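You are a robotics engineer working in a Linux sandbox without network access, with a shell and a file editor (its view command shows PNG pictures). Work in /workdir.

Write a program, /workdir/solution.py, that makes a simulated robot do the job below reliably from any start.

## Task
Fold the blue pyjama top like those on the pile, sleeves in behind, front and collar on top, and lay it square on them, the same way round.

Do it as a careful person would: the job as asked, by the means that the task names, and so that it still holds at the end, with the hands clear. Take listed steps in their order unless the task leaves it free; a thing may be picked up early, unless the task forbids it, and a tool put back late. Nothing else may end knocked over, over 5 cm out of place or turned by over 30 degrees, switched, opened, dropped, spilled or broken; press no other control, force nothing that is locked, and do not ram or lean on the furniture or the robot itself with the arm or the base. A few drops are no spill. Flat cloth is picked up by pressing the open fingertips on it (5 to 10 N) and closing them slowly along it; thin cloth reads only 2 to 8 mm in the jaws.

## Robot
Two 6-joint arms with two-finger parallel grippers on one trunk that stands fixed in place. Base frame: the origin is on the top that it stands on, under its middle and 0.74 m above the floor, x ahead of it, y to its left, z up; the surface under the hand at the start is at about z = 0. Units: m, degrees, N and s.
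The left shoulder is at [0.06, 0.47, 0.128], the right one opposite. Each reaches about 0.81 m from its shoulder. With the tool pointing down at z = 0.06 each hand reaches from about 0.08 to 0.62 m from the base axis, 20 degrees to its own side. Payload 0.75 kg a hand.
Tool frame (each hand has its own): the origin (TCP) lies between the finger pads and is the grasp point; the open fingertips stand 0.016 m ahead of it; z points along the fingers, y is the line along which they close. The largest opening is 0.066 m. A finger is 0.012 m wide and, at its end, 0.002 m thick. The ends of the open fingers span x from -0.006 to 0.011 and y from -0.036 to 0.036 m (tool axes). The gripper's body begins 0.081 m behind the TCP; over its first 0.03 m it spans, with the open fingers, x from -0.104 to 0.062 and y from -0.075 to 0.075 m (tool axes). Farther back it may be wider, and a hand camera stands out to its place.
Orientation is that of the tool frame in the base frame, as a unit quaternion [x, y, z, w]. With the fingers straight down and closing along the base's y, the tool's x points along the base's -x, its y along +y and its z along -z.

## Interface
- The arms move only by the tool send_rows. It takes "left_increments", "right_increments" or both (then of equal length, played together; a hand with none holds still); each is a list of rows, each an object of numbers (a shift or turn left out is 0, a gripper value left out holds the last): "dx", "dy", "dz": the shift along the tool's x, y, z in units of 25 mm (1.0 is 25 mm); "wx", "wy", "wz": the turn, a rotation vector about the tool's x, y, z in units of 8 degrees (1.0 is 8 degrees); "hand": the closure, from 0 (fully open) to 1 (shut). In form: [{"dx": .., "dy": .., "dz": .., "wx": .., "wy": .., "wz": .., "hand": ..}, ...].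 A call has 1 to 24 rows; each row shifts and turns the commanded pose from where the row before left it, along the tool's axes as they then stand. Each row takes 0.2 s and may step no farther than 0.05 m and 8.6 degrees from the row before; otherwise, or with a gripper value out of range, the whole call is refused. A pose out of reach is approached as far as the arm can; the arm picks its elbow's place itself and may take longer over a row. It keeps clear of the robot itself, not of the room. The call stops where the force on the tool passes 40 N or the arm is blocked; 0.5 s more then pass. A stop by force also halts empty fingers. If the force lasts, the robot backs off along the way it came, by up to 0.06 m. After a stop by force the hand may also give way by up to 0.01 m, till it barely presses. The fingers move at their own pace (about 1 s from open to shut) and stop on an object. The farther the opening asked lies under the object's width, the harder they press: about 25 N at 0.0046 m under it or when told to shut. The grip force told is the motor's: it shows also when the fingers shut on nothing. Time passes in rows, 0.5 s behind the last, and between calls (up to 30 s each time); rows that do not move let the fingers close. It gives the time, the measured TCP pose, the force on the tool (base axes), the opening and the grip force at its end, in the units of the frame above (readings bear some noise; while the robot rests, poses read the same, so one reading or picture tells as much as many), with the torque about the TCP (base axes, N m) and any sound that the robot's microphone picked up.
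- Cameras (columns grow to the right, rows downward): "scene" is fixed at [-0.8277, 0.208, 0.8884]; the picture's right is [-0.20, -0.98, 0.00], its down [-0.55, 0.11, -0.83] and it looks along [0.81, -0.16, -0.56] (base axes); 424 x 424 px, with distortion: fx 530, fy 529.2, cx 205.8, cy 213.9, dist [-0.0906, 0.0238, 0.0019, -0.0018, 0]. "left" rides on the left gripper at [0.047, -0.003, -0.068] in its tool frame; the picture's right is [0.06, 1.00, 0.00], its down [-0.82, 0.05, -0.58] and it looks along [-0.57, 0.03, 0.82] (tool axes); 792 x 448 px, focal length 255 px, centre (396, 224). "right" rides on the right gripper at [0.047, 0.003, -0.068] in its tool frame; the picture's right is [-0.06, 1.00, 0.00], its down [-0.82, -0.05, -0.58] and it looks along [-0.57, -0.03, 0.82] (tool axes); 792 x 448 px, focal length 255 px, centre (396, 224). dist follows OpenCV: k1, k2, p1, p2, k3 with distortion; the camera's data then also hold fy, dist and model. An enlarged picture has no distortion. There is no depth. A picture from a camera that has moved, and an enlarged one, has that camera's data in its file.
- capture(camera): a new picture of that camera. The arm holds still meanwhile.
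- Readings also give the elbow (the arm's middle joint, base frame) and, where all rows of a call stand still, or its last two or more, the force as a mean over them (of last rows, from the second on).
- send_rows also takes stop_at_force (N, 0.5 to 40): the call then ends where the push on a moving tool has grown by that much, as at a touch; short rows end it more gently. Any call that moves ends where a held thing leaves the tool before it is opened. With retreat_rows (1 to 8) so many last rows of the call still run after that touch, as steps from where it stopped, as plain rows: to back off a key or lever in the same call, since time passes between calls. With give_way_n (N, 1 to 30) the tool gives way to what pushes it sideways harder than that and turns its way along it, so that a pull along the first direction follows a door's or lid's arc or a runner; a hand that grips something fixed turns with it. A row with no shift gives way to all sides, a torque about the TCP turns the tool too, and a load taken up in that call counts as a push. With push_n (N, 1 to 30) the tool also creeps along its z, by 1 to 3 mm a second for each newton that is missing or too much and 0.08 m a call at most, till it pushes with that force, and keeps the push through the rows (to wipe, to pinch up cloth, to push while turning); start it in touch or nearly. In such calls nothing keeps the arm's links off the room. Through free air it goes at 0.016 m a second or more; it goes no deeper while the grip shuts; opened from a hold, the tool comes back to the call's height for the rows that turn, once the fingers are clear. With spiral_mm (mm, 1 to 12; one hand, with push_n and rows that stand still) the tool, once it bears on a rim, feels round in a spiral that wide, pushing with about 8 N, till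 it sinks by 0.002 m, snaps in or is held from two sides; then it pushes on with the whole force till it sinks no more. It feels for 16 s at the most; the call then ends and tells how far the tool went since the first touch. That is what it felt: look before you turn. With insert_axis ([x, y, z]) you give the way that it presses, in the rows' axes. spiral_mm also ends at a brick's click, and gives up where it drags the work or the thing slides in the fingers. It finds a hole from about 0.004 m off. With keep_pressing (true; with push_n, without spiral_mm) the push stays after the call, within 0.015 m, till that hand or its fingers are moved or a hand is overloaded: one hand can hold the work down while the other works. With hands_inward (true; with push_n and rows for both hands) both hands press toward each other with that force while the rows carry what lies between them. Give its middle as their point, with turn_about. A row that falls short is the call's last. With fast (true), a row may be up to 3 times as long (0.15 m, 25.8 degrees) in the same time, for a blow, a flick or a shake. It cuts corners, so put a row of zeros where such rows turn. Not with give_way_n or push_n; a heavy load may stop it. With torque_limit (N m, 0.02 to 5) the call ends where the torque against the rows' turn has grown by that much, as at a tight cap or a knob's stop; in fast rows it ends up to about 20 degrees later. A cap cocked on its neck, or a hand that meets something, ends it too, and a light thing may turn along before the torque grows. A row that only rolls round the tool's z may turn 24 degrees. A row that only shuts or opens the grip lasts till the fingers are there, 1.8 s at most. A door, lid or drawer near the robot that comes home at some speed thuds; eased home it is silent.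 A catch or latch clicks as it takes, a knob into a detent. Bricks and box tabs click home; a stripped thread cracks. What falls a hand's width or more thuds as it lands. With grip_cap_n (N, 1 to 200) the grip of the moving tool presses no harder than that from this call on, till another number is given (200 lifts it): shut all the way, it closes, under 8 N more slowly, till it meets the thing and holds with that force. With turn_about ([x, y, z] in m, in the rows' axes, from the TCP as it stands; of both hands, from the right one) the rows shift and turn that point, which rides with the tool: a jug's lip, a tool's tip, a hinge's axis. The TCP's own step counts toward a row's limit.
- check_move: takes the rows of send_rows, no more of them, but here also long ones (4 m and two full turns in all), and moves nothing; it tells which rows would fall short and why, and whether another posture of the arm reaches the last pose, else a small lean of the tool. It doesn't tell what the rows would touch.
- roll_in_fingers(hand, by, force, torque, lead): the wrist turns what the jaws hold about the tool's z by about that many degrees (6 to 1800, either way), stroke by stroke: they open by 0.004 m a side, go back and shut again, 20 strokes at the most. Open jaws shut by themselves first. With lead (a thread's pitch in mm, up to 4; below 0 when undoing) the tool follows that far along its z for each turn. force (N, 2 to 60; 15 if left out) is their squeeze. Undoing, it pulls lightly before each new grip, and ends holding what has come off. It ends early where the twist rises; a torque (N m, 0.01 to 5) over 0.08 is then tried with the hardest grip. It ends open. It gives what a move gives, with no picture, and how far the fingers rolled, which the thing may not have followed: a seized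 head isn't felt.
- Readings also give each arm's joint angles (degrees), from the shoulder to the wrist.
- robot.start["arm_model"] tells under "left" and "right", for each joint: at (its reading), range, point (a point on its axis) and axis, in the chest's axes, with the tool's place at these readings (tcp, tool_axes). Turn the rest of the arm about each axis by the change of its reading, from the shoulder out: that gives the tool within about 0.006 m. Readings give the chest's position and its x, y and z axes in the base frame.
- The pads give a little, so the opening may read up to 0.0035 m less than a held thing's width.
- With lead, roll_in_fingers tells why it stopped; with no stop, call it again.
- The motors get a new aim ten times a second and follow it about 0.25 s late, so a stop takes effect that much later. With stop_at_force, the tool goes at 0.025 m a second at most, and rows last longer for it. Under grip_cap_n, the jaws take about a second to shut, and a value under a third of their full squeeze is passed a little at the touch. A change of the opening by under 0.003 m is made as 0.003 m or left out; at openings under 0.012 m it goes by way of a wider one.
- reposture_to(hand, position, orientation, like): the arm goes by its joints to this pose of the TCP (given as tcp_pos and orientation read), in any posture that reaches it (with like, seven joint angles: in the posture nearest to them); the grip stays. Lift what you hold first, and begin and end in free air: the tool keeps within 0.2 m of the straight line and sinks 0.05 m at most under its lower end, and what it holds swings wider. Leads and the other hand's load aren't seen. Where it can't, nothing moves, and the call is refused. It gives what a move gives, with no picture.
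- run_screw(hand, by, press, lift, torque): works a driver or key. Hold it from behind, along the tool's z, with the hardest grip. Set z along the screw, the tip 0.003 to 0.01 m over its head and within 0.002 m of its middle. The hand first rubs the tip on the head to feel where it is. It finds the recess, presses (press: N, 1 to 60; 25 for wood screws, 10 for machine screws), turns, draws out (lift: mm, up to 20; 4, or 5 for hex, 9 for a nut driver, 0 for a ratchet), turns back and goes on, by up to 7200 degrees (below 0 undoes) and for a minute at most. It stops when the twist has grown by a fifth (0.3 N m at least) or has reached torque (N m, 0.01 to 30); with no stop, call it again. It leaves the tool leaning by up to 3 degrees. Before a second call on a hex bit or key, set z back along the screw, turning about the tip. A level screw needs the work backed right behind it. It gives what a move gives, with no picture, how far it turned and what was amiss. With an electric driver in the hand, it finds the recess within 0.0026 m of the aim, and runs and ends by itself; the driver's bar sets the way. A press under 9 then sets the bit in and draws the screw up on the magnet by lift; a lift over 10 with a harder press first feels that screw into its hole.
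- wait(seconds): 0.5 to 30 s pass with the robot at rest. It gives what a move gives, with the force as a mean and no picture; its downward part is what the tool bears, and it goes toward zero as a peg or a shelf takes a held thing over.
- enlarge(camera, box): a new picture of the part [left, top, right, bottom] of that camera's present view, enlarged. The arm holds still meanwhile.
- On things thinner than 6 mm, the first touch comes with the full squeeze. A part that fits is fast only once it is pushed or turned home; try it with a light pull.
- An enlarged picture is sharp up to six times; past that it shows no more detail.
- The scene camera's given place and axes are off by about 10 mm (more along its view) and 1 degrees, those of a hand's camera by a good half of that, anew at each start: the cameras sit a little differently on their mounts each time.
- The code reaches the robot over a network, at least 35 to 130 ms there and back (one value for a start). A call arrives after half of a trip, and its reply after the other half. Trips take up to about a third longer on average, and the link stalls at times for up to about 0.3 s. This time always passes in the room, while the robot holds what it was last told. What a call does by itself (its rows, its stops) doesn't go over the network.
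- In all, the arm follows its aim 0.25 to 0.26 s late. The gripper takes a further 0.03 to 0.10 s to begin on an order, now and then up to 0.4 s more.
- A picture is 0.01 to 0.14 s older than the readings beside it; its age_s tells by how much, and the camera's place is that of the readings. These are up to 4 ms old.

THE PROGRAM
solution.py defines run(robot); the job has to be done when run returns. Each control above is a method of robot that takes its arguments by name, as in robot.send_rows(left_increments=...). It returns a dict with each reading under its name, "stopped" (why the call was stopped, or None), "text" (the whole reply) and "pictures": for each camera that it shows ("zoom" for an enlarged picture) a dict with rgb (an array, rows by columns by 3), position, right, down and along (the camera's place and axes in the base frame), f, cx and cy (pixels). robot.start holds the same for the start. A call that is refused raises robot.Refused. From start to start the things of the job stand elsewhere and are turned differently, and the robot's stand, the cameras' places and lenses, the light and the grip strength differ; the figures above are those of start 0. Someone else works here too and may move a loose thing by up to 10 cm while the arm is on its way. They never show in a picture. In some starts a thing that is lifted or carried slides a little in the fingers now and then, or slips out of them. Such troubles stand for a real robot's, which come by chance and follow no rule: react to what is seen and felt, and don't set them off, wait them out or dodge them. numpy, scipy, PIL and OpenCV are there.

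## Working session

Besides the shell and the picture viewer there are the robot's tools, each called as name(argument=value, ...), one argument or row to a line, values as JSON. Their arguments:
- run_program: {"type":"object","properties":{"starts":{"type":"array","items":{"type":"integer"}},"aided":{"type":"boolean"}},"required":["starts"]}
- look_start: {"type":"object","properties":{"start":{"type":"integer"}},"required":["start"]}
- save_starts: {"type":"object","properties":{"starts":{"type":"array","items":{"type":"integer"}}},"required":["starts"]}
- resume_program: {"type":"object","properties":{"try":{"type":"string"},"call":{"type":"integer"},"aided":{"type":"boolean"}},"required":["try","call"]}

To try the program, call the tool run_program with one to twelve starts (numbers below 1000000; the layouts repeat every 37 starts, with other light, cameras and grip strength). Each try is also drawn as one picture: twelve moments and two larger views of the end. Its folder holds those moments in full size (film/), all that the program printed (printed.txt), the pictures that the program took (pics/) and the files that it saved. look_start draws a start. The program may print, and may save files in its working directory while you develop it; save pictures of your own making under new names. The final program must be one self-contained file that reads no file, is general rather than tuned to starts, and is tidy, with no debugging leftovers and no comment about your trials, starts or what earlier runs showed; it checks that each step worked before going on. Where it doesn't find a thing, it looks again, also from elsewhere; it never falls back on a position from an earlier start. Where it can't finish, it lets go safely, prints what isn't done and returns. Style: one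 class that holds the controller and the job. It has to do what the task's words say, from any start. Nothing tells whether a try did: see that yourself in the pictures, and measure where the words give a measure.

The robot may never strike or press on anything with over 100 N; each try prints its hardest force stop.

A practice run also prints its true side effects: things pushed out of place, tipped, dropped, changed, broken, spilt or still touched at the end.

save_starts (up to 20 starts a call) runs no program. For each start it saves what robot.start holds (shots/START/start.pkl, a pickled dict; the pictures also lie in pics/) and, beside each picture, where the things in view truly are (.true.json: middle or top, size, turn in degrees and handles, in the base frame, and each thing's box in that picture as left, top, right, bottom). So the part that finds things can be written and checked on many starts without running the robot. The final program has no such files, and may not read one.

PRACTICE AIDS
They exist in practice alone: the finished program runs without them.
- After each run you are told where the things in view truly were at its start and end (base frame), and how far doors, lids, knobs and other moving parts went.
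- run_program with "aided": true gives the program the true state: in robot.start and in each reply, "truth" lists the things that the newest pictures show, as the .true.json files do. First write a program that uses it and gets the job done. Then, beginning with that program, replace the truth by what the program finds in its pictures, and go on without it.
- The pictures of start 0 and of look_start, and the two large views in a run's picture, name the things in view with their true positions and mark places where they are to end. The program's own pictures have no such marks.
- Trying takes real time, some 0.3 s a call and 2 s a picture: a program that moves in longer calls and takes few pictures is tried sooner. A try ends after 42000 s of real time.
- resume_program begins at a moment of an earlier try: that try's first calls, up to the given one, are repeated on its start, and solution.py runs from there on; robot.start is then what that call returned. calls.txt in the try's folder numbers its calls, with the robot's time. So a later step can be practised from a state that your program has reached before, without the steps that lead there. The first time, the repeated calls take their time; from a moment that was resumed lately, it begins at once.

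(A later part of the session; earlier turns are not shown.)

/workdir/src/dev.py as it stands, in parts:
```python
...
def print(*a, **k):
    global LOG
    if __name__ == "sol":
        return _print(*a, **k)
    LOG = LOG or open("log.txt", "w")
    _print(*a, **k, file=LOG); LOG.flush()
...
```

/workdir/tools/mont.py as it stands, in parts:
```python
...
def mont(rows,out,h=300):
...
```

```bash
cd /workdir && cat src/a_head.py
```

```text
"""Fold the blue pyjama top and lay it on the pile."""
import itertools

import cv2
import numpy as np
from scipy import ndimage
from scipy.optimize import least_squares
from scipy.spatial.transform import Rotation

SIDES = ("left", "right")
SIGN = {"left": 1, "right": -1}
UP = np.array([0.0, 0.0, 1.0])

# The arm: shoulder, links, joint limits, and the fingers in the tool frame.
SHOULDER = {hand: np.array([0.06, 0.47 * SIGN[hand], 0.128]) for hand in SIDES}
UPPER_ARM, FOREARM, HAND = np.array([0.06, 0.0, 0.3]), 0.3, 0.2
JOINT_MIN = np.array([-170.0, -100.0, 14.0, -170.0, -100.0, -168.0])
JOINT_MAX = np.array([170.0, 67.0, 173.0, 170.0, 121.0, 168.0])
FLANGE_TO_TOOL = np.array([[0.0, 0.0, 1.0], [0.0, 1.0, 0.0], [-1.0, 0.0, 0.0]])
FINGER_TIPS = np.array([[0.0075, -0.033, 0.016], [0.0075, 0.033, 0.016]])
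TIP = 0.016

# The print on a folded top: x across it, y toward the collar, z above the table.
STARS = np.array([[-0.0094, -0.0209, 0.0492], [0.0398, -0.0552, 0.0513], [-0.0565, -0.0582, 0.0493],
                  [-0.0616, -0.0008, 0.0421], [0.0437, 0.0009, 0.0421]])

# The map of the table: its columns run along x and its rows along y.
CELL, MAP_CORNER, MAP_SHAPE = 0.002, np.array([-0.2, -0.7]), (700, 450)
MAP = np.stack(np.meshgrid(np.arange(MAP_SHAPE[1]), np.arange(MAP_SHAPE[0])), -1) * CELL + MAP_CORNER

# Spread of the joints' zero errors (degrees) and of the camera's seat (mm, degrees).
ERROR_SPREAD = np.array([1.5, 1.0, 1.2, 2.5, 2.5, 2.5, 4.0, 4.0, 4.0, 0.6, 0.6, 0.6])


class GiveUp(Exception):
    """A step cannot be done."""


def unit(v):
    v = np.asarray(v, float)
    return v / np.linalg.norm(v)


def heading(v):
    return np.degrees(np.arctan2(v[1], v[0]))


def direction(angle):
    return np.array([np.cos(np.radians(angle)), np.sin(np.radians(angle))])


def wrap(angle):
    return (angle + 180.0) % 360.0 - 180.0


def at(xy, z):
    return np.array([xy[0], xy[1], z], float)


def rot(axis, angle):
    """Rotation by so many degrees about axis 0, 1 or 2."""
    c, s = np.cos(np.radians(angle)), np.sin(np.radians(angle))
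    i, j = (axis + 1) % 3, (axis + 2) % 3
    m = np.eye(3)
    m[i, i], m[i, j], m[j, i], m[j, j] = c, -s, s, c
    return m


def tool(yaw, lean=0.0, roll=0.0):
    """Fingers down, leaning toward the heading yaw and closing across it, then rolled."""
    return rot(2, yaw) @ rot(1, 180.0 - lean) @ rot(2, -roll)


def forward(hand, q):
    """TCP position and tool axes for six joint angles."""
    s = -SIGN[hand]
    upper = rot(2, s * q[0]) @ rot(1, q[1])
    fore = upper @ rot(1, q[2] - 90.0)
    flange = fore @ rot(0, s * q[3]) @ rot(1, q[4]) @ rot(0, s * q[5])
    p = SHOULDER[hand] + upper @ UPPER_ARM + FOREARM * fore[:, 0] + HAND * flange[:, 0]
    return p, flange @ FLANGE_TO_TOOL


def inverse(hand, p, axes):
    """Elbow-up joint angles for a TCP pose, or None beyond the arm's length."""
    s, upper = -SIGN[hand], np.linalg.norm(UPPER_ARM)
    wrist = p - HAND * axes[:, 2] - SHOULDER[hand]
    out, span = np.hypot(wrist[0], wrist[1]), np.linalg.norm(wrist)
    if not 0.06 < span < upper + FOREARM:
        return None
    rise = np.arctan2(wrist[2], out) + np.arccos((upper ** 2 + span ** 2 - FOREARM ** 2) / (2 * upper * span))
    shoulder = 90.0 - np.degrees(rise + np.arctan2(UPPER_ARM[0], UPPER_ARM[2]))
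    dip = -heading([out - upper * np.cos(rise), wrist[2] - upper * np.sin(rise)])
    m = (rot(2, heading(wrist)) @ rot(1, dip)).T @ axes @ FLANGE_TO_TOOL.T
    return np.array([s * heading(wrist), shoulder, dip - shoulder + 90.0, s * heading([-m[2, 0], m[1, 0]]),
                     np.degrees(np.arccos(np.clip(m[0, 0], -1, 1))), s * heading([m[0, 2], m[0, 1]])])


def segment_distance(point, a, b):
    t = np.clip((point - a) @ (b - a) / max((b - a) @ (b - a), 1e-12), 0, 1)
    return np.linalg.norm(point - a - t * (b - a))


def project(view, points):
    """Pixels and depths of points of the base frame."""
    v = (np.asarray(points) - view["origin"]) @ view["axes"]
    return view["centre"] + view["f"] * v[..., :2] / np.maximum(v[..., 2:], 1e-3), v[..., 2]


def on_plane(view, pixels, z=0.0):
    """Where the rays of pixels meet the level z."""
    xy = (np.asarray(pixels, float) - view["centre"]) / view["f"]
    rays = np.concatenate([xy, np.ones_like(xy[..., :1])], -1) @ view["axes"].T
    return view["origin"] + rays * (z - view["origin"][2]) / np.minimum(rays[..., 2:], -1e-3)


def fit_rigid(model, seen):
    """Turn (degrees) and shift that lay model points on seen points, in the plane."""
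    a, b = model - model.mean(0), seen - seen.mean(0)
    angle = heading([(a * b).sum(), (a[:, 0] * b[:, 1] - a[:, 1] * b[:, 0]).sum()])
    return angle, seen.mean(0) - rot(2, angle)[:2, :2] @ model.mean(0)


def largest_blob(mask):
    labels, count = ndimage.label(mask, np.ones((3, 3)))
    return labels == 1 + np.argmax(np.bincount(labels.ravel())[1:]) if count else mask


def disc(radius):
    return cv2.getStructuringElement(cv2.MORPH_ELLIPSE, (2 * radius + 1, 2 * radius + 1))


def opened(mask, radius):
    return cv2.morphologyEx(mask.astype(np.uint8), cv2.MORPH_OPEN, disc(radius)) > 0


def closed(mask, radius):
    return cv2.morphologyEx(mask.astype(np.uint8), cv2.MORPH_CLOSE, disc(radius)) > 0


def grown(mask, radius):
    return cv2.dilate(mask.astype(np.uint8), disc(radius)) > 0


def colours(view):
    """The picture's channels, smoothed and scaled so that the table is white."""
    rgb = cv2.GaussianBlur(view["rgb"].astype(np.float32), (0, 0), 0.9) / view["white"]
    return rgb[..., 0], rgb[..., 1], rgb[..., 2]


def pink_mask(view):
    r, g, b = colours(view)
    return opened((r + 0.02 > 1.17 * (g + 0.02)) & (b > 0.97 * g) & (r < 2.3 * g) & (r > 0.12), 1)


def blue_mask(view):
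    r, g, b = colours(view)
    return (g + 0.03 > 1.17 * (r + 0.03)) & (b + 0.03 > 1.33 * (r + 0.03)) & (b < 2.0 * g)


def print_blobs(view, cloth):
    """Middles and areas of the light patches that the cloth's mask encloses."""
    red = colours(view)[0] + colours(view)[1]
    labels, count = ndimage.label(ndimage.binary_fill_holes(cloth) & ~cloth)
    blobs = []
    for index in range(1, count + 1):
        hole = labels == index
        if hole.sum() < 6:
            continue
        near = grown(hole, 2)
        ground, light = np.median(red[grown(hole, 4) & ~near]), np.percentile(red[hole], 90)
        if light > 1.15 * ground and np.percentile(red[near], 3) > 0.6 * ground:
            weight = np.clip(((red - ground) / (light - ground) - 0.2) / 0.6, 0, 1) * near
            blobs.append((*ndimage.center_of_mass(weight)[::-1], weight.sum()))
    return np.array(sorted(blobs, key=lambda blob: -blob[2])[:8]).reshape(-1, 3)


def match_stars(view, cloth, z):
    """Which stars of the print show at which pixels, or None."""
    blobs = print_blobs(view, cloth)
    if len(blobs) < 4:
        return None
    seen, model, best = on_plane(view, blobs[:, :2], z)[:, :2], STARS[:, :2], None
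    for big, other, star in itertools.product(range(2), range(len(seen)), range(1, 5)):
        if other == big:
            continue
        got = complex(*(seen[other] - seen[big])) / complex(*(model[star] - model[0]))
        if not 0.7 < abs(got) < 1.4:
            continue
        laid = (model - model[0]) @ np.array([[got.real, got.imag], [-got.imag, got.real]]) + seen[big]
        gaps = np.linalg.norm(laid[:, None] - seen[None], axis=2)
        cost = np.minimum(gaps.min(1), 0.018).sum() + 0.02 * big
        stars = np.flatnonzero(gaps.min(1) < 0.018)
        if len(stars) >= 4 and (best is None or cost < best[0]):
            best = (cost, stars, blobs[gaps.argmin(1)[stars], :2])
    return best and best[1:]


def finger_tips(brightest):
    """Pixels of the open fingers' upper corners, from each pixel's greatest brightness so far."""
    labels, _ = ndimage.label(opened(brightest[:300] < 0.55, 1))
    tips = []
    for side, column in ((1, 190), (-1, 600)):
        rows, cols = np.nonzero(labels == np.bincount(labels[200:260, column], minlength=2)[1:].argmax() + 1)
        if not len(rows):
            return None
        corner = np.argmax(side * cols - 1.5 * rows)
        tips.append([cols[corner], rows[corner]])
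    tips = np.array(tips, float)
    return tips if (np.abs(tips - [[303, 175], [489, 175]]) < 45).all() else None


def to_cell(xy):
    """Column and row in the map of the table."""
    return (np.asarray(xy)[..., :2] - MAP_CORNER) / CELL


def to_spot(cell):
    return np.asarray(cell) * CELL + MAP_CORNER
```

```bash
cd /workdir && cat src/b_ctrl.py
```

```text
class Folder:
    """The arms' controller and the folding job."""

    def __init__(self, robot):
        self.robot = robot
        self.state = robot.start
        self.errors = {hand: np.zeros(12) for hand in SIDES}
        self.command = {hand: self.read_pose(hand) for hand in SIDES}
        self.seat = {}
        for hand in SIDES:
            p, axes = self.command[hand]
            picture = robot.start["pictures"][hand]
            self.seat[hand] = (axes.T @ (picture["position"] - p), axes.T @ self.camera_axes(picture))
        self.white = {hand: None for hand in SIDES}
        self.brightest = {hand: np.zeros((448, 792), np.float32) for hand in SIDES}
        self.pile = None

    # ------------------------------------------------------------------ motion

    def read_pose(self, hand):
        return (np.array(self.state[hand + "_tcp_pos"], float),
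                Rotation.from_quat(self.state[hand + "_orientation"]).as_matrix())

    def true_joints(self, hand, pose):
        q = inverse(hand, *pose)
        if q is None:
            q = np.array(self.state[hand + "_joint angles"])[[0, 1, 3, 4, 5, 6]]
        return q + self.errors[hand][:6]

    def pose(self, hand):
        """Where the hand truly is."""
        return forward(hand, self.true_joints(hand, self.read_pose(hand)))

    def aim(self, hand):
        """Where the hand is told to be, in true terms."""
        return forward(hand, self.true_joints(hand, self.command[hand]))

    def gap(self, hand):
        return self.state[hand + "_finger_gap"]

    def solve(self, hand, p, axes):
        """Joint angles for a pose within the limits and clear of the post, or None."""
        q = inverse(hand, p, axes)
        if q is None:
            return None
        read = q - self.errors[hand][:6]
        if (read < JOINT_MIN).any() or (read > JOINT_MAX).any() or q[4] < 8 or abs(q[3]) > 110:
            return None
        if segment_distance(np.zeros(2), (p - 0.08 * axes[:, 2])[:2], (p - HAND * axes[:, 2])[:2]) < 0.115:
            return None
        return q

    def facing(self, hand, p, lean=0.0, roll=0.0):
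        """A pose in the arm's own plane that leans outward as little beyond lean as reach allows."""
        p = np.asarray(p, float)
        for tilt in np.arange(lean, 95.0, 1.0):
            axes = tool(heading(p - SHOULDER[hand]), tilt, roll)
            q = inverse(hand, p, axes)
            if q is not None and q[2] > 30 + min(max(tilt - 45, 0), 30) * -0.3 and q[4] < 116:
                return p, axes
        raise GiveUp(f"the {hand} hand cannot reach {p.round(2)}")

    def play(self, paths, grip=None, **options):
        """Send each hand through its true poses, one a row. Tells whether it got there."""
        count = max(len(path) for path in paths.values())
        rows = {hand: [] for hand in paths}
        for hand, path in paths.items():
            for index in range(count):
                q = inverse(hand, *path[min(index, len(path) - 1)])
                if q is None:
                    raise GiveUp(f"the {hand} hand's way leaves its reach")
                rows[hand].append(forward(hand, q - self.errors[hand][:6]))
        for first in range(0, count, 24):
            increments = {}
            for hand in paths:
                closure = grip.get(hand) if isinstance(grip, dict) else grip
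                closure = None if closure is None else np.broadcast_to(closure, count)
                increments[hand + "_increments"] = [
                    self.row(hand, rows[hand][index], None if closure is None else closure[index])
                    for index in range(first, min(first + 24, count))]
            self.state = self.robot.send_rows(**increments, **options)
            if not self.follow(paths):
                return False
        return True

    def row(self, hand, pose, closure):
        p, axes = self.command[hand]
        shift = axes.T @ (pose[0] - p) / 0.025
        turn = Rotation.from_matrix(axes.T @ pose[1]).as_rotvec(degrees=True) / 8
        self.command[hand] = pose
        row = dict(zip(("dx", "dy", "dz", "wx", "wy", "wz"), map(float, (*shift, *turn))))
        return row if closure is None else dict(row, hand=float(closure))

    def follow(self, hands):
        """Take over the measured pose as the command where the robot has done so."""
        astray = any(np.linalg.norm(self.read_pose(hand)[0] - self.command[hand][0]) > 0.035 for hand in hands)
        if self.state["stopped"] or astray or "measured one" in self.state["text"]:
            for hand in hands:
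                self.command[hand] = self.read_pose(hand)
            return False
        return True

    @staticmethod
    def sample(curves, step, turn):
        """Cut curves (functions from 0..1 to a pose) into rows that are played together."""
        fine = np.linspace(0, 1, 25)
        effort = np.zeros(len(fine) - 1)
        for curve in curves.values():
            poses = [curve(t) for t in fine]
            for index, (a, b) in enumerate(zip(poses, poses[1:])):
                angle = np.degrees(Rotation.from_matrix(a[1].T @ b[1]).magnitude())
                effort[index] = max(effort[index], np.linalg.norm(b[0] - a[0]) / step, angle / turn)
        total = np.concatenate([[0], np.cumsum(effort + 1e-9)])
        times = np.interp(np.linspace(0, total[-1], int(np.ceil(total[-1])) + 1)[1:], total, fine)
        return {hand: [curve(t) for t in times] for hand, curve in curves.items()}

    def route(self, goals, step=0.04, turn=7.0):
        """Rows through successive goals ({hand: pose}), straight from each to the next."""
        now = {hand: self.aim(hand) for hand in SIDES if any(hand in goal for goal in goals)}
        paths = {hand: [] for hand in now}
        for goal in goals:
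            curves = {hand: self.straight(hand, now[hand], goal.get(hand, now[hand])) for hand in now}
            for hand, path in self.sample(curves, step, turn).items():
                paths[hand] += path
                now[hand] = path[-1]
        return paths

    @staticmethod
    def straight(hand, start, end):
        """The TCP goes along a line while the wrist turns the way its joints do."""
        qa, qb = inverse(hand, *start), inverse(hand, *end)
        if qa is None or qb is None:
            raise GiveUp(f"the {hand} hand cannot reach {end[0].round(2)}")
        spin = Rotation.from_matrix(start[1].T @ end[1]).as_rotvec()
        if np.linalg.norm(spin) < np.radians(60):
            return lambda t: (start[0] + t * (end[0] - start[0]), start[1] @ Rotation.from_rotvec(t * spin).as_matrix())
        return lambda t: (start[0] + t * (end[0] - start[0]), forward(hand, qa + t * (qb - qa))[1])

    def move(self, *goals, step=0.04, turn=7.0, grip=None, **options):
        return self.play(self.route(goals, step, turn), grip, **options)

    def travel(self, goal, grip=None):
        """Go quickly through free air, by the joints."""
        for _ in range(3):
            curves = {}
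            for hand, pose in goal.items():
                qa, qb = inverse(hand, *self.aim(hand)), inverse(hand, *pose)
                if qb is None:
                    raise GiveUp(f"the {hand} hand cannot reach {pose[0].round(2)}")
                curves[hand] = lambda t, hand=hand, qa=qa, qb=qb: forward(hand, qa + t * (qb - qa))
            paths = self.sample(curves, 0.08, 17.0)
            if self.play({hand: path + path[-1:] for hand, path in paths.items()}, grip, fast=True):
                return True
        return False

    def still(self, hands, rows):
        return {hand: [self.aim(hand)] * rows for hand in hands}

    def lifted(self, hands, height):
        return {hand: (self.aim(hand)[0] + height * UP, self.aim(hand)[1]) for hand in hands}

    @staticmethod
    def touching(xy, axes, z=0.0):
        """The pose at which the fingertips stand on the level z at xy."""
        drop = max(-(axes @ [x, 0.0, TIP])[2] for x in (-0.006, 0.011))
        return at(xy, z + drop) - at(axes @ [0.0, 0.0, TIP], 0.0), axes

    def pinch_pose(self, hand, xy, across, lean=0.0, z=0.0):
        """A pose on xy that closes across the given heading and leans toward it by about lean."""
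        offers = []
        for flip, tilt in itertools.product((0, 180), np.arange(-45, 46, 5.0)):
            pose = self.touching(xy, tool(across, tilt, flip), z)
            qs = [self.solve(hand, pose[0] + rise * UP, pose[1]) for rise in (-0.01, 0.07)]
            if all(q is not None and q[2] > 25 for q in qs) and (pose[1] @ [-0.104, 0, -0.097])[2] > 0.015:
                offers.append((abs(tilt - lean) + 0.1 * abs(qs[0][5]) + 0.05 * abs(qs[0][3]), pose))
        if not offers:
            raise GiveUp(f"the {hand} hand cannot pinch at {np.round(xy, 2)}")
        return min(offers, key=lambda offer: offer[0])[1]

    def press(self, hands, closure, force):
        """Push the fingertips down while the jaws take the given closures."""
        before = {hand: self.command[hand] for hand in hands}
        done = self.play(self.still(hands, len(closure)), closure, push_n=force)
        for hand in hands if done else ():
            p, axes = before[hand]
            self.command[hand] = (p + axes[:, 2] * ((self.read_pose(hand)[0] - p) @ axes[:, 2] + 0.008), axes)

    def pinch(self, poses, opening=0.066, force=6.0):
        """Come down on the poses from above, press, and gather the cloth between the fingers."""
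        start = 1 - opening / 0.066
        self.move({hand: (p + 0.004 * UP, axes) for hand, (p, axes) in poses.items()}, step=0.025, grip=start)
        self.press(list(poses), np.r_[np.full(4, start), np.linspace(start, 1, 2 + int(opening / 0.012))[1:], 1, 1], force)

    def home(self, hand):
        return self.facing(hand, [0.30, 0.36 * SIGN[hand], 0.32], 0)

    # ----------------------------------------------------------------- cameras

    @staticmethod
    def camera_axes(picture):
        return Rotation.from_matrix(np.c_[picture["right"], picture["down"], picture["along"]]).as_matrix()

    def camera(self, hand, q, errors):
        """True place and axes of a hand's camera for joint readings q."""
        p, axes = forward(hand, q + errors[:6])
        place, turn = self.seat[hand]
        return p + axes @ (place + errors[6:9] / 1000), axes @ turn @ Rotation.from_rotvec(errors[9:], True).as_matrix()

    def look(self, hand, box=None):
        """A picture of a hand's camera, whole or a box enlarged, with the camera's true pose."""
        if box is None:
            picture = self.robot.capture(camera=hand)["pictures"][hand]
        else:
            picture = self.robot.enlarge(camera=hand, box=box)["pictures"]["zoom"]
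        axes = self.camera_axes(picture) @ self.seat[hand][1].T
        q = self.true_joints(hand, (picture["position"] - axes @ self.seat[hand][0], axes)) - self.errors[hand][:6]
        view = dict(hand=hand, q=q, rgb=picture["rgb"], f=picture["f"],
                    centre=np.array([picture["cx"], picture["cy"]]) - 0.5)
        view["origin"], view["axes"] = self.camera(hand, q, self.errors[hand])
        view["white"] = self.table_colour(view)
        return view

    def table_colour(self, view):
        """The bare table's colour in a picture; its last known colour if too little of it shows."""
        rows, cols = np.mgrid[2:view["rgb"].shape[0]:4, 2:view["rgb"].shape[1]:4]
        spots = on_plane(view, np.stack([cols, rows], -1))
        rgb = view["rgb"][rows, cols].astype(np.float32) + 1
        known = self.white[view["hand"]]
        tint = rgb / (1.0 if known is None else known / known.max())
        grey = tint.max(-1) < (1.35 if known is None else 1.15) * tint.min(-1)
        grey &= (np.abs(spots[..., 0] - 0.2) < 0.22) & (np.abs(spots[..., 1]) < 0.6)
        grey &= rgb.mean(-1) > 0.5 * np.percentile(rgb.mean(-1), 90)
        if grey.sum() > 500:
            self.white[view["hand"]] = np.median(rgb[grey], axis=0)
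        elif known is None:
            return np.percentile(rgb, 85, axis=(0, 1)).astype(np.float32)
        return self.white[view["hand"]]

    @staticmethod
    def box_around(pixels, margin):
        """The smallest box of the picture's shape that holds the pixels."""
        low, high = np.min(pixels, 0) - margin, np.max(pixels, 0) + margin
        size = np.array([792, 448]) * np.clip(((high - low) / [792, 448]).max(), 0.2, 1.0)
        corner = np.clip((low + high - size) / 2, 0, [792, 448] - size)
        return [int(round(v)) for v in (*corner, *(corner + size))]

    # ------------------------------------------------------------- calibration

    def sight_pile(self, hand):
        """Picture the pile. Gives its rough place and, if they show, its stars' pixels."""
        view = self.look(hand)
        self.brightest[hand] = np.maximum(self.brightest[hand], sum(colours(view)) / 3)
        pink = largest_blob(closed(pink_mask(view), 2))
        if pink.sum() < 250:
            return None, None
        pixels = np.argwhere(pink)[:, ::-1]
        place = on_plane(view, pixels, 0.045).mean(0)
        view = self.look(hand, self.box_around(pixels, 8))
        match = match_stars(view, largest_blob(pink_mask(view)), 0.048)
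        if match is None:
            return place, None
        return place, dict(view, rgb=None, stars=match[0], pixels=match[1])

    def find_pile(self):
        """Search the table with both cameras for the pile."""
        for x, y, yaw in ((0.30, 0.34, -10), (0.20, 0.25, -20), (0.40, 0.45, 0), (0.32, 0.15, -60)):
            self.travel({hand: (np.array([x, y * SIGN[hand], 0.33]), tool(yaw * SIGN[hand], -2)) for hand in SIDES}, 0)
            places = [self.sight_pile(hand)[0] for hand in SIDES]
            places = [place for place in places if place is not None]
            if places:
                return max(places, key=lambda place: abs(place[1]))
        raise GiveUp("no pile in sight")

    def pile_points(self, pile):
        return STARS @ rot(2, pile[2]).T + [pile[0], pile[1], 0.0]

    def star_pixels(self, hand, q, errors, points):
        origin, axes = self.camera(hand, q, errors)
        v = (points - origin) @ axes
        return v[:, :2] / v[:, 2:], v[:, 2]

    def telling_poses(self, hand, place, count):
        """Poses that show the pile and together tell most about the arm's errors."""
        random = np.random.default_rng(0)
        points = self.pile_points([place[0], place[1], 0.0])
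        rim = place + 0.1 * np.array([[1, 0, 0], [-1, 0, 0], [0, 1, 0], [0, -1, 0]])
        offers = []
        for _ in range(12000):
            p = random.uniform([0.2, -0.08, 0.16], [0.42, 0.55, 0.36]) * [1, SIGN[hand], 1]
            axes = tool(heading(p - SHOULDER[hand]) + random.uniform(-50, 50), random.uniform(-35, 45),
                        random.uniform(-120, 120))
            u, v = self.free_pixels(hand, p, axes, rim)
            if not ((np.abs(u) < 1.2) & (v > -0.82) & ((v < -0.25) | (np.abs(u) < 0.4 + 0.3 * v)) & (v < 0.6)).all():
                continue
            q = self.solve(hand, p, axes)
            if q is None or q[2] < 30 or q[4] < 20 or abs(q[3]) > 60 or abs(q[5]) > 130 or q[4] > 115:
                continue
            if (p - HAND * axes[:, 2])[0] < 0.17:
                continue
            base = self.star_pixels(hand, q, np.zeros(12), points)[0]
            slope = [self.star_pixels(hand, q, 0.01 * e * ERROR_SPREAD, points)[0] - base for e in np.eye(12)]
            slope += [self.star_pixels(hand, q, np.zeros(12), points + 0.001 * e)[0] - base for e in np.eye(3)[:2]]
            slope = np.array(slope).reshape(14, -1) / 0.01 / 0.003
            offers.append((q, slope @ slope.T))
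            if len(offers) >= 120:
                break
        chosen, knowledge = [], np.eye(14)
        while offers and len(chosen) < count:
            q, gain = offers.pop(int(np.argmax([np.linalg.slogdet(knowledge + gain)[1] for _, gain in offers])))
            chosen.append(q)
            knowledge = knowledge + gain
        ordered = [inverse(hand, *self.aim(hand))]
        while chosen:
            ordered.append(chosen.pop(int(np.argmin([np.abs(q - ordered[-1]).max() for q in chosen]))))
        return [forward(hand, q) for q in ordered[1:]]

    def free_pixels(self, hand, p, axes, points):
        place, turn = self.seat[hand]
        v = (points - p - axes @ place) @ axes @ turn
        return (v[:, :2] / np.maximum(v[:, 2:], 1e-3)).T

    def fit_errors(self, sights):
        """Fit both arms' errors and the pile's pose to the sights. Gives each sight's miss in degrees."""
        first = sights[0]
        tips = {hand: finger_tips(self.brightest[hand]) for hand in SIDES}
        yaw, shift = fit_rigid(STARS[first["stars"], :2], on_plane(first, first["pixels"], 0.048)[:, :2])

        def misses(x):
            points = self.pile_points(x[24:])
            return [self.star_pixels(s["hand"], s["q"], x[12 * SIDES.index(s["hand"]):][:12], points[s["stars"]])[0]
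                    - (s["pixels"] - s["centre"]) / s["f"] for s in sights]

        def residuals(x):
            parts = [miss.ravel() / 0.003 for miss in misses(x)] + [x[:24] / np.tile(ERROR_SPREAD, 2)]
            for hand, errors in zip(SIDES, x[:24].reshape(2, 12)):
                if tips[hand] is not None:
                    place, turn = self.seat[hand]
                    v = (FINGER_TIPS - place - errors[6:9] / 1000) @ turn
                    v = v @ Rotation.from_rotvec(errors[9:], True).as_matrix()
                    seen = (tips[hand] - [395.5, 223.5]) / 255.3
                    parts.append((v[:, :2] / v[:, 2:] - seen).ravel() / 0.006)
            return np.concatenate(parts)

        x = np.r_[np.zeros(24), shift, yaw]
        for loss in ("linear", "soft_l1"):
            x = least_squares(residuals, x, loss=loss, f_scale=2.0, x_scale="jac", max_nfev=30).x
        self.errors = dict(zip(SIDES, x[:24].reshape(2, 12)))
        self.pile = x[24:]
        return np.array([np.degrees(np.abs(miss).mean()) for miss in misses(x)])

    def calibrate(self):
        """Learn where hands and cameras truly are from many looks at the print on the pile."""
        place = self.find_pile()
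        sights = []
        for hand in sorted(SIDES, key=lambda hand: -SIGN[hand] * place[1]):
            other = SIDES[1 - SIDES.index(hand)]
            self.travel({other: self.facing(other, [0.33, 0.52 * SIGN[other], 0.36], 20), hand: self.home(hand)})
            for pose in self.telling_poses(hand, place, self.views):
                self.travel({hand: pose})
                self.state = self.robot.wait(seconds=0.5)
                sight = self.sight_pile(hand)[1]
                if sight:
                    sights.append(sight)
            misses = self.fit_errors(sights)
            place = at(self.pile, 0.045)
            self.travel({hand: self.home(hand)})
        self.sights = sights
        return misses

    # --------------------------------------------------------------- top view

    def from_above(self, view, z=0.004):
        """A picture laid onto the map of the table: its colours, and where it shows anything."""
        pixels, depth = project(view, np.dstack([MAP, np.full(MAP_SHAPE, z)]))
        pixels = pixels.astype(np.float32)
        rgb = cv2.remap(view["rgb"].astype(np.float32) / view["white"], pixels, None, cv2.INTER_LINEAR)
        whole = dict(view, f=255.3, centre=np.array([395.5, 223.5]))
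        free = (~grown(self.brightest[view["hand"]] < 0.55, 4)).astype(np.uint8)
        shown = cv2.remap(free, project(whole, np.dstack([MAP, np.full(MAP_SHAPE, z)]))[0].astype(np.float32), None,
                          cv2.INTER_NEAREST) > 0
        shown &= (depth > 0.05) & (pixels > 1).all(-1) & (pixels < [790, 446]).all(-1)
        return rgb, shown
```

```bash
cd /workdir && cat src/dev.py src/e5.py; cat tools/mont.py
```

```text
import time, pickle, traceback
np.set_printoptions(precision=3, suppress=True, linewidth=220)
_print = print
LOG = None
def print(*a, **k):
    global LOG
    if __name__ == "sol":
        return _print(*a, **k)
    LOG = LOG or open("log.txt", "w")
    _print(*a, **k, file=LOG); LOG.flush()
KNOWN = ("t:", "left_", "right_", "chest", "left joints", "right joints")
class Spy:
    def __init__(s, robot):
        s.r = robot; s.start = robot.start; s.Refused = robot.Refused; s.n = 0; s.truth = robot.start.get("truth"); s.t0 = time.time(); s.t = 0
    def __getattr__(s, name):
        def call(**kw):
            out = getattr(s.r, name)(**kw); s.n += 1
            s.t = out.get("t", s.t)
            if out.get("truth") and any("blue" in t["name"] for t in out["truth"]): s.truth = out["truth"]
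            extra = [l for l in out["text"].split("\n") if not l.startswith(KNOWN) and l != "taken"]
            if extra and name not in ("check_move", "enlarge"): print(f"   #{s.n} {name} {[k for k in kw if 'incr' not in k]}:", " | ".join(extra)[:400])
            return out
        return call
class DevFolder(Folder):
    views = 9
    def __init__(s, robot):
        super().__init__(Spy(robot))
    def blue(s):
        return next((t for t in s.robot.truth or [] if "blue" in t["name"]), None)
    def show(s, tag):
        print(f"[{tag}] #{s.robot.n} t={s.robot.t} wall={time.time()-s.robot.t0:.0f}", *[f"| {h[0]} {s.pose(h)[0]} e{((s.pose(h)[0]-s.aim(h)[0])*1000).round()} Fz{s.state[h+'_force'][2]} g{s.gap(h)*1000:.1f}" for h in SIDES])
    def tell(s):
        b = s.blue()
        if b: print("      truth", b["own_corners"], b["neck"], b["lies_open"], b["top_z"])
    def scene(s, tag, c=(0.3, 0, 0.1), rad=0.45):
        p = s.robot.start["pictures"]["scene"] if "scene" in s.robot.start["pictures"] else s.scene0
        v = np.array(c) - p["position"]; z = v @ p["along"]
        u, w = p["cx"] + p["f"] * (v @ p["right"]) / z, p["cy"] + p["f"] * (v @ p["down"]) / z; r = min(p["f"] * rad / z, 212)
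        u, w = np.clip([u, w], r, 424 - r)
        im = s.robot.enlarge(camera="scene", box=[int(b) for b in (u - r, w - r, u + r, w + r)])["pictures"]["zoom"]["rgb"]
        s.save(tag, im); s.show(tag); s.tell()
    def top(s, tag, c=(0.28, 0.0), d=0.27, z=0.36):
        s.travel({h: (np.array([c[0], c[1] + d * SIGN[h], z]), tool(-90 * SIGN[h], 6)) if s.solve(h, np.array([c[0], c[1] + d * SIGN[h], z]), tool(-90 * SIGN[h], 6)) is not None else s.facing(h, [c[0], c[1] + d * SIGN[h], z]) for h in SIDES}, 0)
        ims = []
        for h in SIDES:
            v = s.look(h); rgb, shown = s.from_above(v); ims.append(np.clip(rgb * shown[..., None] * 220, 0, 255).astype(np.uint8))
        ims = [np.ascontiguousarray(im.transpose(1, 0, 2)[::-1, ::-1]) for im in ims]
        b = s.blue()
        for im in ims:
            for k, p in enumerate(b["own_corners"] + [b["neck"]] if b else []):
                cc = to_cell(np.array(p)); cv2.circle(im, (int(699 - cc[1]), int(449 - cc[0])), 2, (255, 0, 0) if k < 2 else (255, 255, 0), -1)
        s.save(tag, np.hstack([im[20:400, 100:600] for im in ims])); s.show(tag); s.tell()
    def save(s, tag, im):
        cv2.imwrite(f"s{s.robot.n:03d}_{tag}.jpg", np.ascontiguousarray(im[..., ::-1]))
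def run(robot):
    f = DevFolder(robot)
    try:
        experiment(f)
    except Exception:
        print(traceback.format_exc()); _print(traceback.format_exc()[-300:])
def experiment(f):
    T = f.blue(); key = [0.176142, 0.174050, 0.157157, 0.176076, 0.182174, 0.150179, 0.333177, 0.238116, 0.276093, 0.299121, 0.273069, 0.293140].index(round(T["centre"][0] + abs(T["centre"][1]) / 1000, 6))
    f.views = 8; m = f.calibrate(); f.show("cal"); print(m, f.pile, [finger_tips(f.brightest[h]) for h in SIDES])
    T = f.blue(); oc = np.array(T["own_corners"]); cs = dict(zip(SIDES, sorted([oc[0], oc[1]], key=lambda p: -p[1])))
    f.top("heap", np.array(T["centre"][:2]) * [0, 1] + [0.25, 0], 0.22, 0.3)
    ax = unit((cs["left"] - cs["right"])[:2])
    P = {h: f.pinch_pose(h, cs[h][:2] - SIGN[h] * 0.012 * ax, heading(-SIGN[h] * ax), 20) for h in SIDES}
    f.travel({h: (p + 0.12 * UP - 0.03 * R[:, 2], R) for h, (p, R) in P.items()})
    f.pinch(P); f.show("pinched")
    y0 = -0.05 * np.sign(f.pile[1]); x0 = 0.33
    def both(x, z, w, lean=30): return {h: f.facing(h, [x, y0 + SIGN[h] * w, z], lean) for h in SIDES}
    f.move(f.lifted(SIDES, 0.06), both(0.3, 0.25, 0.16), both(x0, 0.5, 0.3, 50)); f.scene("w60", (x0, y0, 0.25))
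    W = (0.36, 0.385, 0.40)[key % 3]
    f.move(both(x0, 0.5, W, 50), step=0.02); f.scene("wide", (x0, y0, 0.25))
    base = {h: f.aim(h) for h in SIDES}
    if key % 2:
        offs = [(0, 0, -0.12), (0, 0, -0.12), (0, 0, 0), (0, 0, 0)] * 3
    else:
        offs = [(0.06, 0, 0), (0.06, 0, 0), (-0.06, 0, 0), (-0.06, 0, 0)] * 3 + [(0, 0, 0)]
    f.play({h: [(base[h][0] + o, base[h][1]) for o in offs] for h in SIDES}, fast=True); f.scene("shaken", (x0, y0, 0.25))
    if key < 6:
        f.move(both(0.25, 0.42, W), both(0.3, 0.25, W), both(0.4, 0.13, W), both(0.52, 0.03, W - 0.02))
    else:
        f.move(both(0.55, 0.42, W), both(0.52, 0.25, W), both(0.4, 0.15, W), both(0.22, 0.09, W - 0.02))
    f.scene("laid", (x0, y0, 0.0))
    f.play(f.still(SIDES, 3), 0); f.move(f.lifted(SIDES, 0.1))
    f.top("end", (0.3, y0)); f.scene("end", (x0, y0, 0.0))
import sys,glob,cv2,numpy as np
def mont(rows,out,h=300):
    R=[]
    for row in rows:
        ims=[]
        for f in row:
            im=cv2.imread(f) if isinstance(f,str) else f
            im=cv2.resize(im,(int(im.shape[1]*h/im.shape[0]),h),interpolation=cv2.INTER_AREA)
            if isinstance(f,str): cv2.putText(im,f.split('/')[1].split('start')[-1]+':'+f.split('/')[-1][:-4],(3,14),0,0.45,(0,0,255),1)
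            ims.append(im)
        if ims: R.append(np.hstack(ims))
    W=max(r.shape[1] for r in R)
    cv2.imwrite(out,np.vstack([np.pad(r,((0,0),(0,W-r.shape[1]),(0,0))) for r in R]))
if __name__=="__main__":
    run,pat,h=sys.argv[1],sys.argv[2],int(sys.argv[3])
    ds=[f'runs/{run}_start{s}' for s in sys.argv[4:]] or sorted(glob.glob(f'runs/{run}_start*'))
    mont([sorted(glob.glob(f'{d}/{pat}')) for d in ds],'v/m.png',h)
```

```bash
cd /workdir && ls runs/008_start1/ runs/008_start1/film; cat runs/008_start1/log.txt; cat shots/0/*.true.json | head -80; ls shots/0
```

```text
runs/008_start1/:
calls.txt
film
film.png
log.txt
pics
printed.txt
s076_heap.jpg
s082_w60.jpg
s084_wide.jpg
s086_shaken.jpg
s088_laid.jpg
s093_end.jpg
s094_end.jpg
solution.py

runs/008_start1/film:
00_0s.png
01_6s.png
02_17s.png
03_23s.png
04_35s.png
05_41s.png
06_53s.png
07_59s.png
08_70s.png
09_76s.png
10_90s.png
11_93s.png
[cal] #73 t=56.8 wall=66 | l [0.332 0.515 0.355] e[ 2. -1. -5.] Fz1.2 g65.9 | r [ 0.298 -0.357  0.319] e[-2.  3. -1.] Fz-5.5 g65.9
[0.059 0.035 0.043 0.086 0.058 0.024 0.075 0.056 0.088 0.033 0.073 0.068 0.032 0.044 0.06 ] [ 0.29   0.268 69.582] [array([[330., 180.],
       [501., 190.]]), array([[301., 171.],
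       [486., 161.]])]
[heap] #76 t=58.9 wall=70 | l [0.245 0.043 0.292] e[-5.  0. -8.] Fz-6.4 g65.9 | r [ 0.253 -0.395  0.3  ] e[3. 2. 0.] Fz4.0 g65.9
      truth [[0.315, -0.271, 0.004], [0.288, -0.063, 0.002], [0.341, -0.161, 0.001], [0.356, -0.173, 0.001]] [0.262, -0.15, 0.002] 0.16 0.102
[pinched] #79 t=70.2 wall=277 | l [ 0.285 -0.073  0.019] e[-4.  1.  8.] Fz7.6 g5.9 | r [ 0.322 -0.262  0.02 ] e[ 8. -0.  8.] Fz8.7 g5.1
[w60] #82 t=77.3 wall=525 | l [0.331 0.245 0.494] e[ 1. -5. -6.] Fz-5.3 g5.5 | r [ 0.325 -0.354  0.499] e[-5. -4. -1.] Fz-7.2 g4.7
      truth [[0.339, -0.353, 0.493], [0.334, 0.245, 0.478], [0.352, 0.119, 0.266], [0.331, -0.205, 0.252]] [0.341, -0.04, 0.199] 0.17 0.511
[wide] #84 t=78.9 wall=577 | l [0.333 0.304 0.498] e[ 3. -6. -2.] Fz4.1 g5.5 | r [ 0.333 -0.411  0.5  ] e[ 3. -1.  0.] Fz7.4 g4.7
      truth [[0.347, -0.413, 0.493], [0.336, 0.303, 0.481], [0.352, 0.116, 0.305], [0.337, -0.213, 0.291]] [0.348, -0.045, 0.253] 0.15 0.514
[shaken] #86 t=82.7 wall=721 | l [0.32  0.308 0.506] e[-10.  -2.   6.] Fz-6.5 g5.5 | r [ 0.322 -0.42   0.499] e[ -8. -10.  -1.] Fz-7.6 g4.7
      truth [[0.337, -0.421, 0.492], [0.324, 0.307, 0.489], [0.307, 0.114, 0.32], [0.291, -0.217, 0.302]] [0.276, -0.047, 0.272] 0.3 0.521
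[laid] #88 t=87.5 wall=935 | l [0.222 0.293 0.087] e[ 2.  3. -3.] Fz0.1 g5.1 | r [ 0.226 -0.394  0.095] e[ 6. -4.  5.] Fz0.4 g4.7
      truth [[0.235, -0.393, 0.084], [0.22, 0.297, 0.072], [0.44, 0.115, 0.006], [0.437, -0.221, 0.001]] [0.488, -0.053, 0.002] 0.57 0.1
[end] #93 t=92.6 wall=1030 | l [0.297 0.22  0.363] e[-3.  0.  3.] Fz-6.4 g65.5 | r [ 0.302 -0.324  0.361] e[ 2. -4.  1.] Fz-7.0 g65.9
      truth [[0.2, -0.42, 0.019], [0.216, 0.294, 0.062], [0.441, 0.115, 0.001], [0.437, -0.221, 0.001]] [0.488, -0.053, 0.002] 0.62 0.091
[end] #94 t=92.6 wall=1031 | l [0.297 0.22  0.363] e[-3.  0.  3.] Fz-6.4 g65.5 | r [ 0.302 -0.324  0.361] e[ 2. -4.  1.] Fz-7.0 g65.9
      truth [[0.2, -0.42, 0.019], [0.216, 0.294, 0.062], [0.441, 0.115, 0.001], [0.437, -0.221, 0.001]] [0.488, -0.053, 0.002] 0.62 0.091
pics
start.pklcat: 'shots/0/*.true.json': No such file or directory
```

View /workdir/start0/pics/000_scene.png

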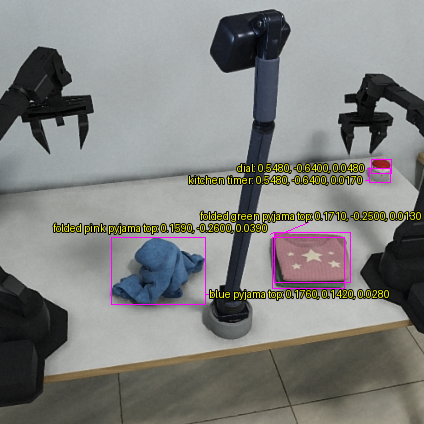

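```bash
cd /workdir && python3 - <<'E'
import sys; sys.path.insert(0,'tools')
from mont import mont
import glob
f=sorted(glob.glob('runs/008_start1/s*.jpg'))
mont([[f[0],f[1]],[f[2],f[3],f[4]],[f[5],f[6]]],'v/m.png',480)
E
cat shots/0/pics/000_scene.true.json | python3 -c "import json,sys; d=json.load(sys.stdin); print(json.dumps(d)[:2500])"
```

```text
{"time_s": 0.0, "things": [{"name": "blue pyjama top", "centre": [0.176, 0.142, 0.028], "corners": [[0.087, 0.156, 0.032], [0.201, 0.021, 0.035], [0.262, 0.106, 0.01], [0.149, 0.261, 0.011]], "top_z": 0.102, "own_corners": [[0.2, 0.235, 0.004], [0.214, 0.025, 0.002], [0.168, 0.127, 0.001], [0.153, 0.139, 0.001]], "lies_open": 0.16, "neck": [0.245, 0.11, 0.002], "box": [111, 237, 205, 304]}, {"name": "dial", "centre": [0.548, -0.64, 0.048], "moves": "turns", "axis": [0.0, 0.0, -1.0], "pivot": [0.548, -0.64, 0.039], "now": 0.0, "shut_open": [0.0, 355.0], "box": [371, 159, 391, 173]}, {"name": "kitchen timer", "centre": [0.548, -0.64, 0.017], "size": [0.062, 0.062, 0.034], "yaw": -105.0, "tilt": 0, "foot_top_z": [0.0, 0.035], "box": [369, 168, 390, 182]}, {"name": "folded pink pyjama top", "centre": [0.159, -0.26, 0.039], "size": [0.203, 0.204, 0.026], "yaw": -100.0, "tilt": 0, "foot_top_z": [0.026, 0.052], "box": [274, 232, 350, 282]}, {"name": "folded green pyjama top", "centre": [0.171, -0.25, 0.013], "size": [0.203, 0.204, 0.026], "yaw": -103.0, "tilt": 0, "foot_top_z": [-0.002, 0.028], "box": [272, 237, 344, 288]}]}
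```

View /workdir/v/m.png

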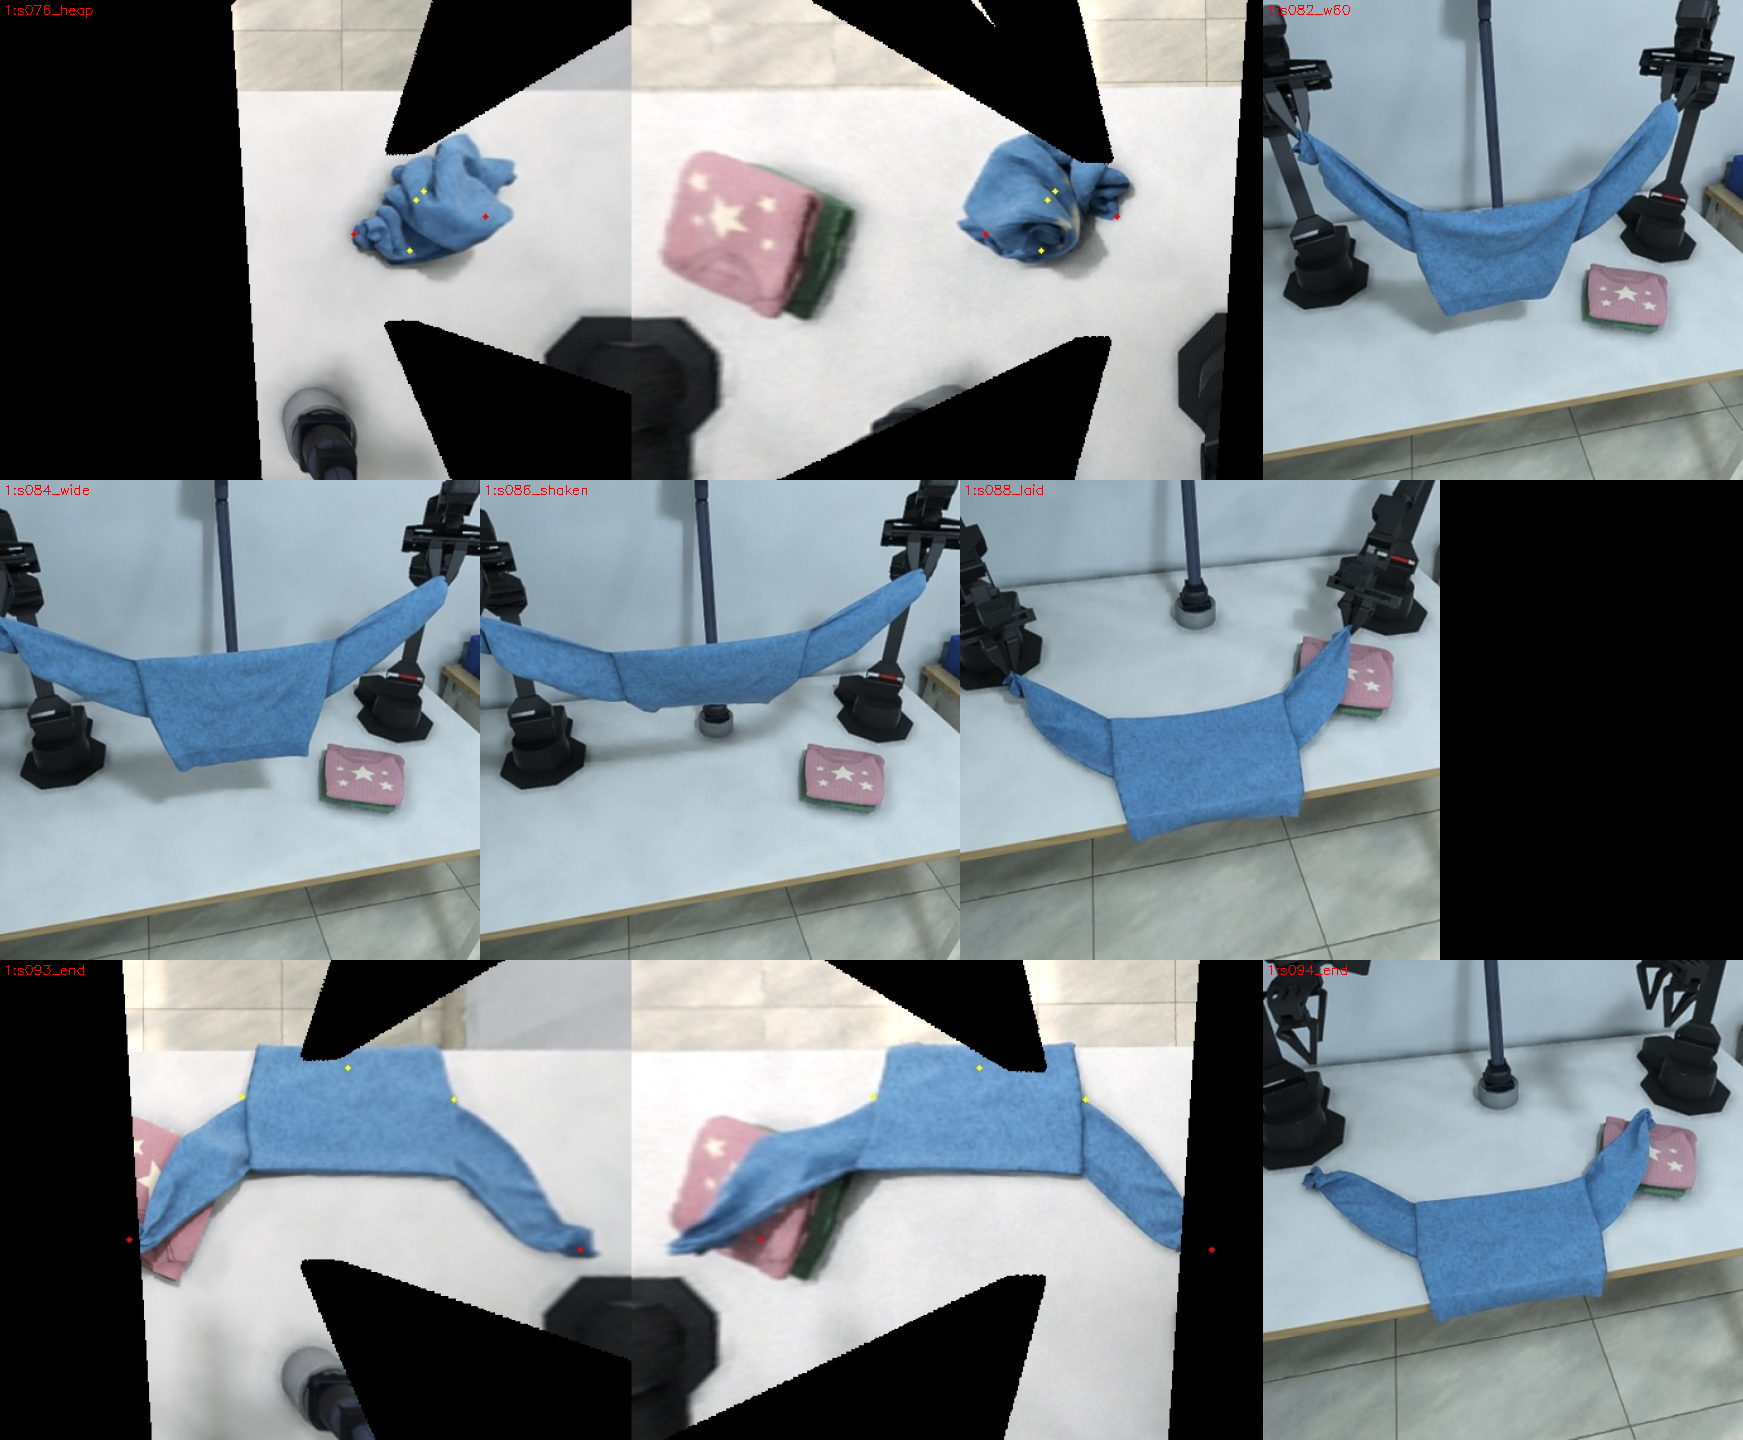

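```bash
cd /workdir && cat tools/tab.py; python3 tools/tab.py
```

```text
import sys; sys.path.insert(0,'tools')
from dl import *
ims=[];tips={'left':[],'right':[]}
for s in range(37):
    st=pickle.load(open(f'shots/{s}/start.pkl','rb')); p=st['pictures']['scene']
    X,Y=np.meshgrid(np.arange(0.75,-0.35,-0.005),np.arange(0.9,-0.9,-0.005),indexing='ij')
    v=np.stack([X,Y,0*X],-1)-p['position']; z=v@p['along']; a=v@p['right']/z; b=v@p['down']/z; r2=a*a+b*b
    k=p.get('dist',np.zeros(5)); f=1+k[0]*r2+k[1]*r2*r2
    im=cv2.remap(p['rgb'][...,::-1].copy(),(p['cx']+p['f']*a*f).astype('f4'),(p['cy']+p['f']*b*f).astype('f4'),1); im[(z<0)|(r2>1.2)]=0
    for x in (0,0.5,0.6): cv2.line(im,(0,int((0.75-x)/.005)),(360,int((0.75-x)/.005)),(0,0,255),1)
    cv2.putText(im,str(s),(3,15),0,.6,(0,255,255),2); ims.append(im)
    for h in SIDES:
        g=st['pictures'][h]['rgb']; 
        if s<2: print(st['pictures'][h].keys())
cv2.imwrite('v/m.png',np.vstack([np.hstack([ims[i] for i in r]) for r in ((0,3,6,10,12),(16,19,23,24,35),(1,2,4,5,7),(9,11,14,17,21),(22,25,26,29,33))]))
dict_keys(['position', 'right', 'down', 'along', 'f', 'cx', 'cy', 'age_s', 'rgb'])
dict_keys(['position', 'right', 'down', 'along', 'f', 'cx', 'cy', 'age_s', 'rgb'])
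dict_keys(['position', 'right', 'down', 'along', 'f', 'cx', 'cy', 'age_s', 'rgb'])
dict_keys(['position', 'right', 'down', 'along', 'f', 'cx', 'cy', 'age_s', 'rgb'])
```

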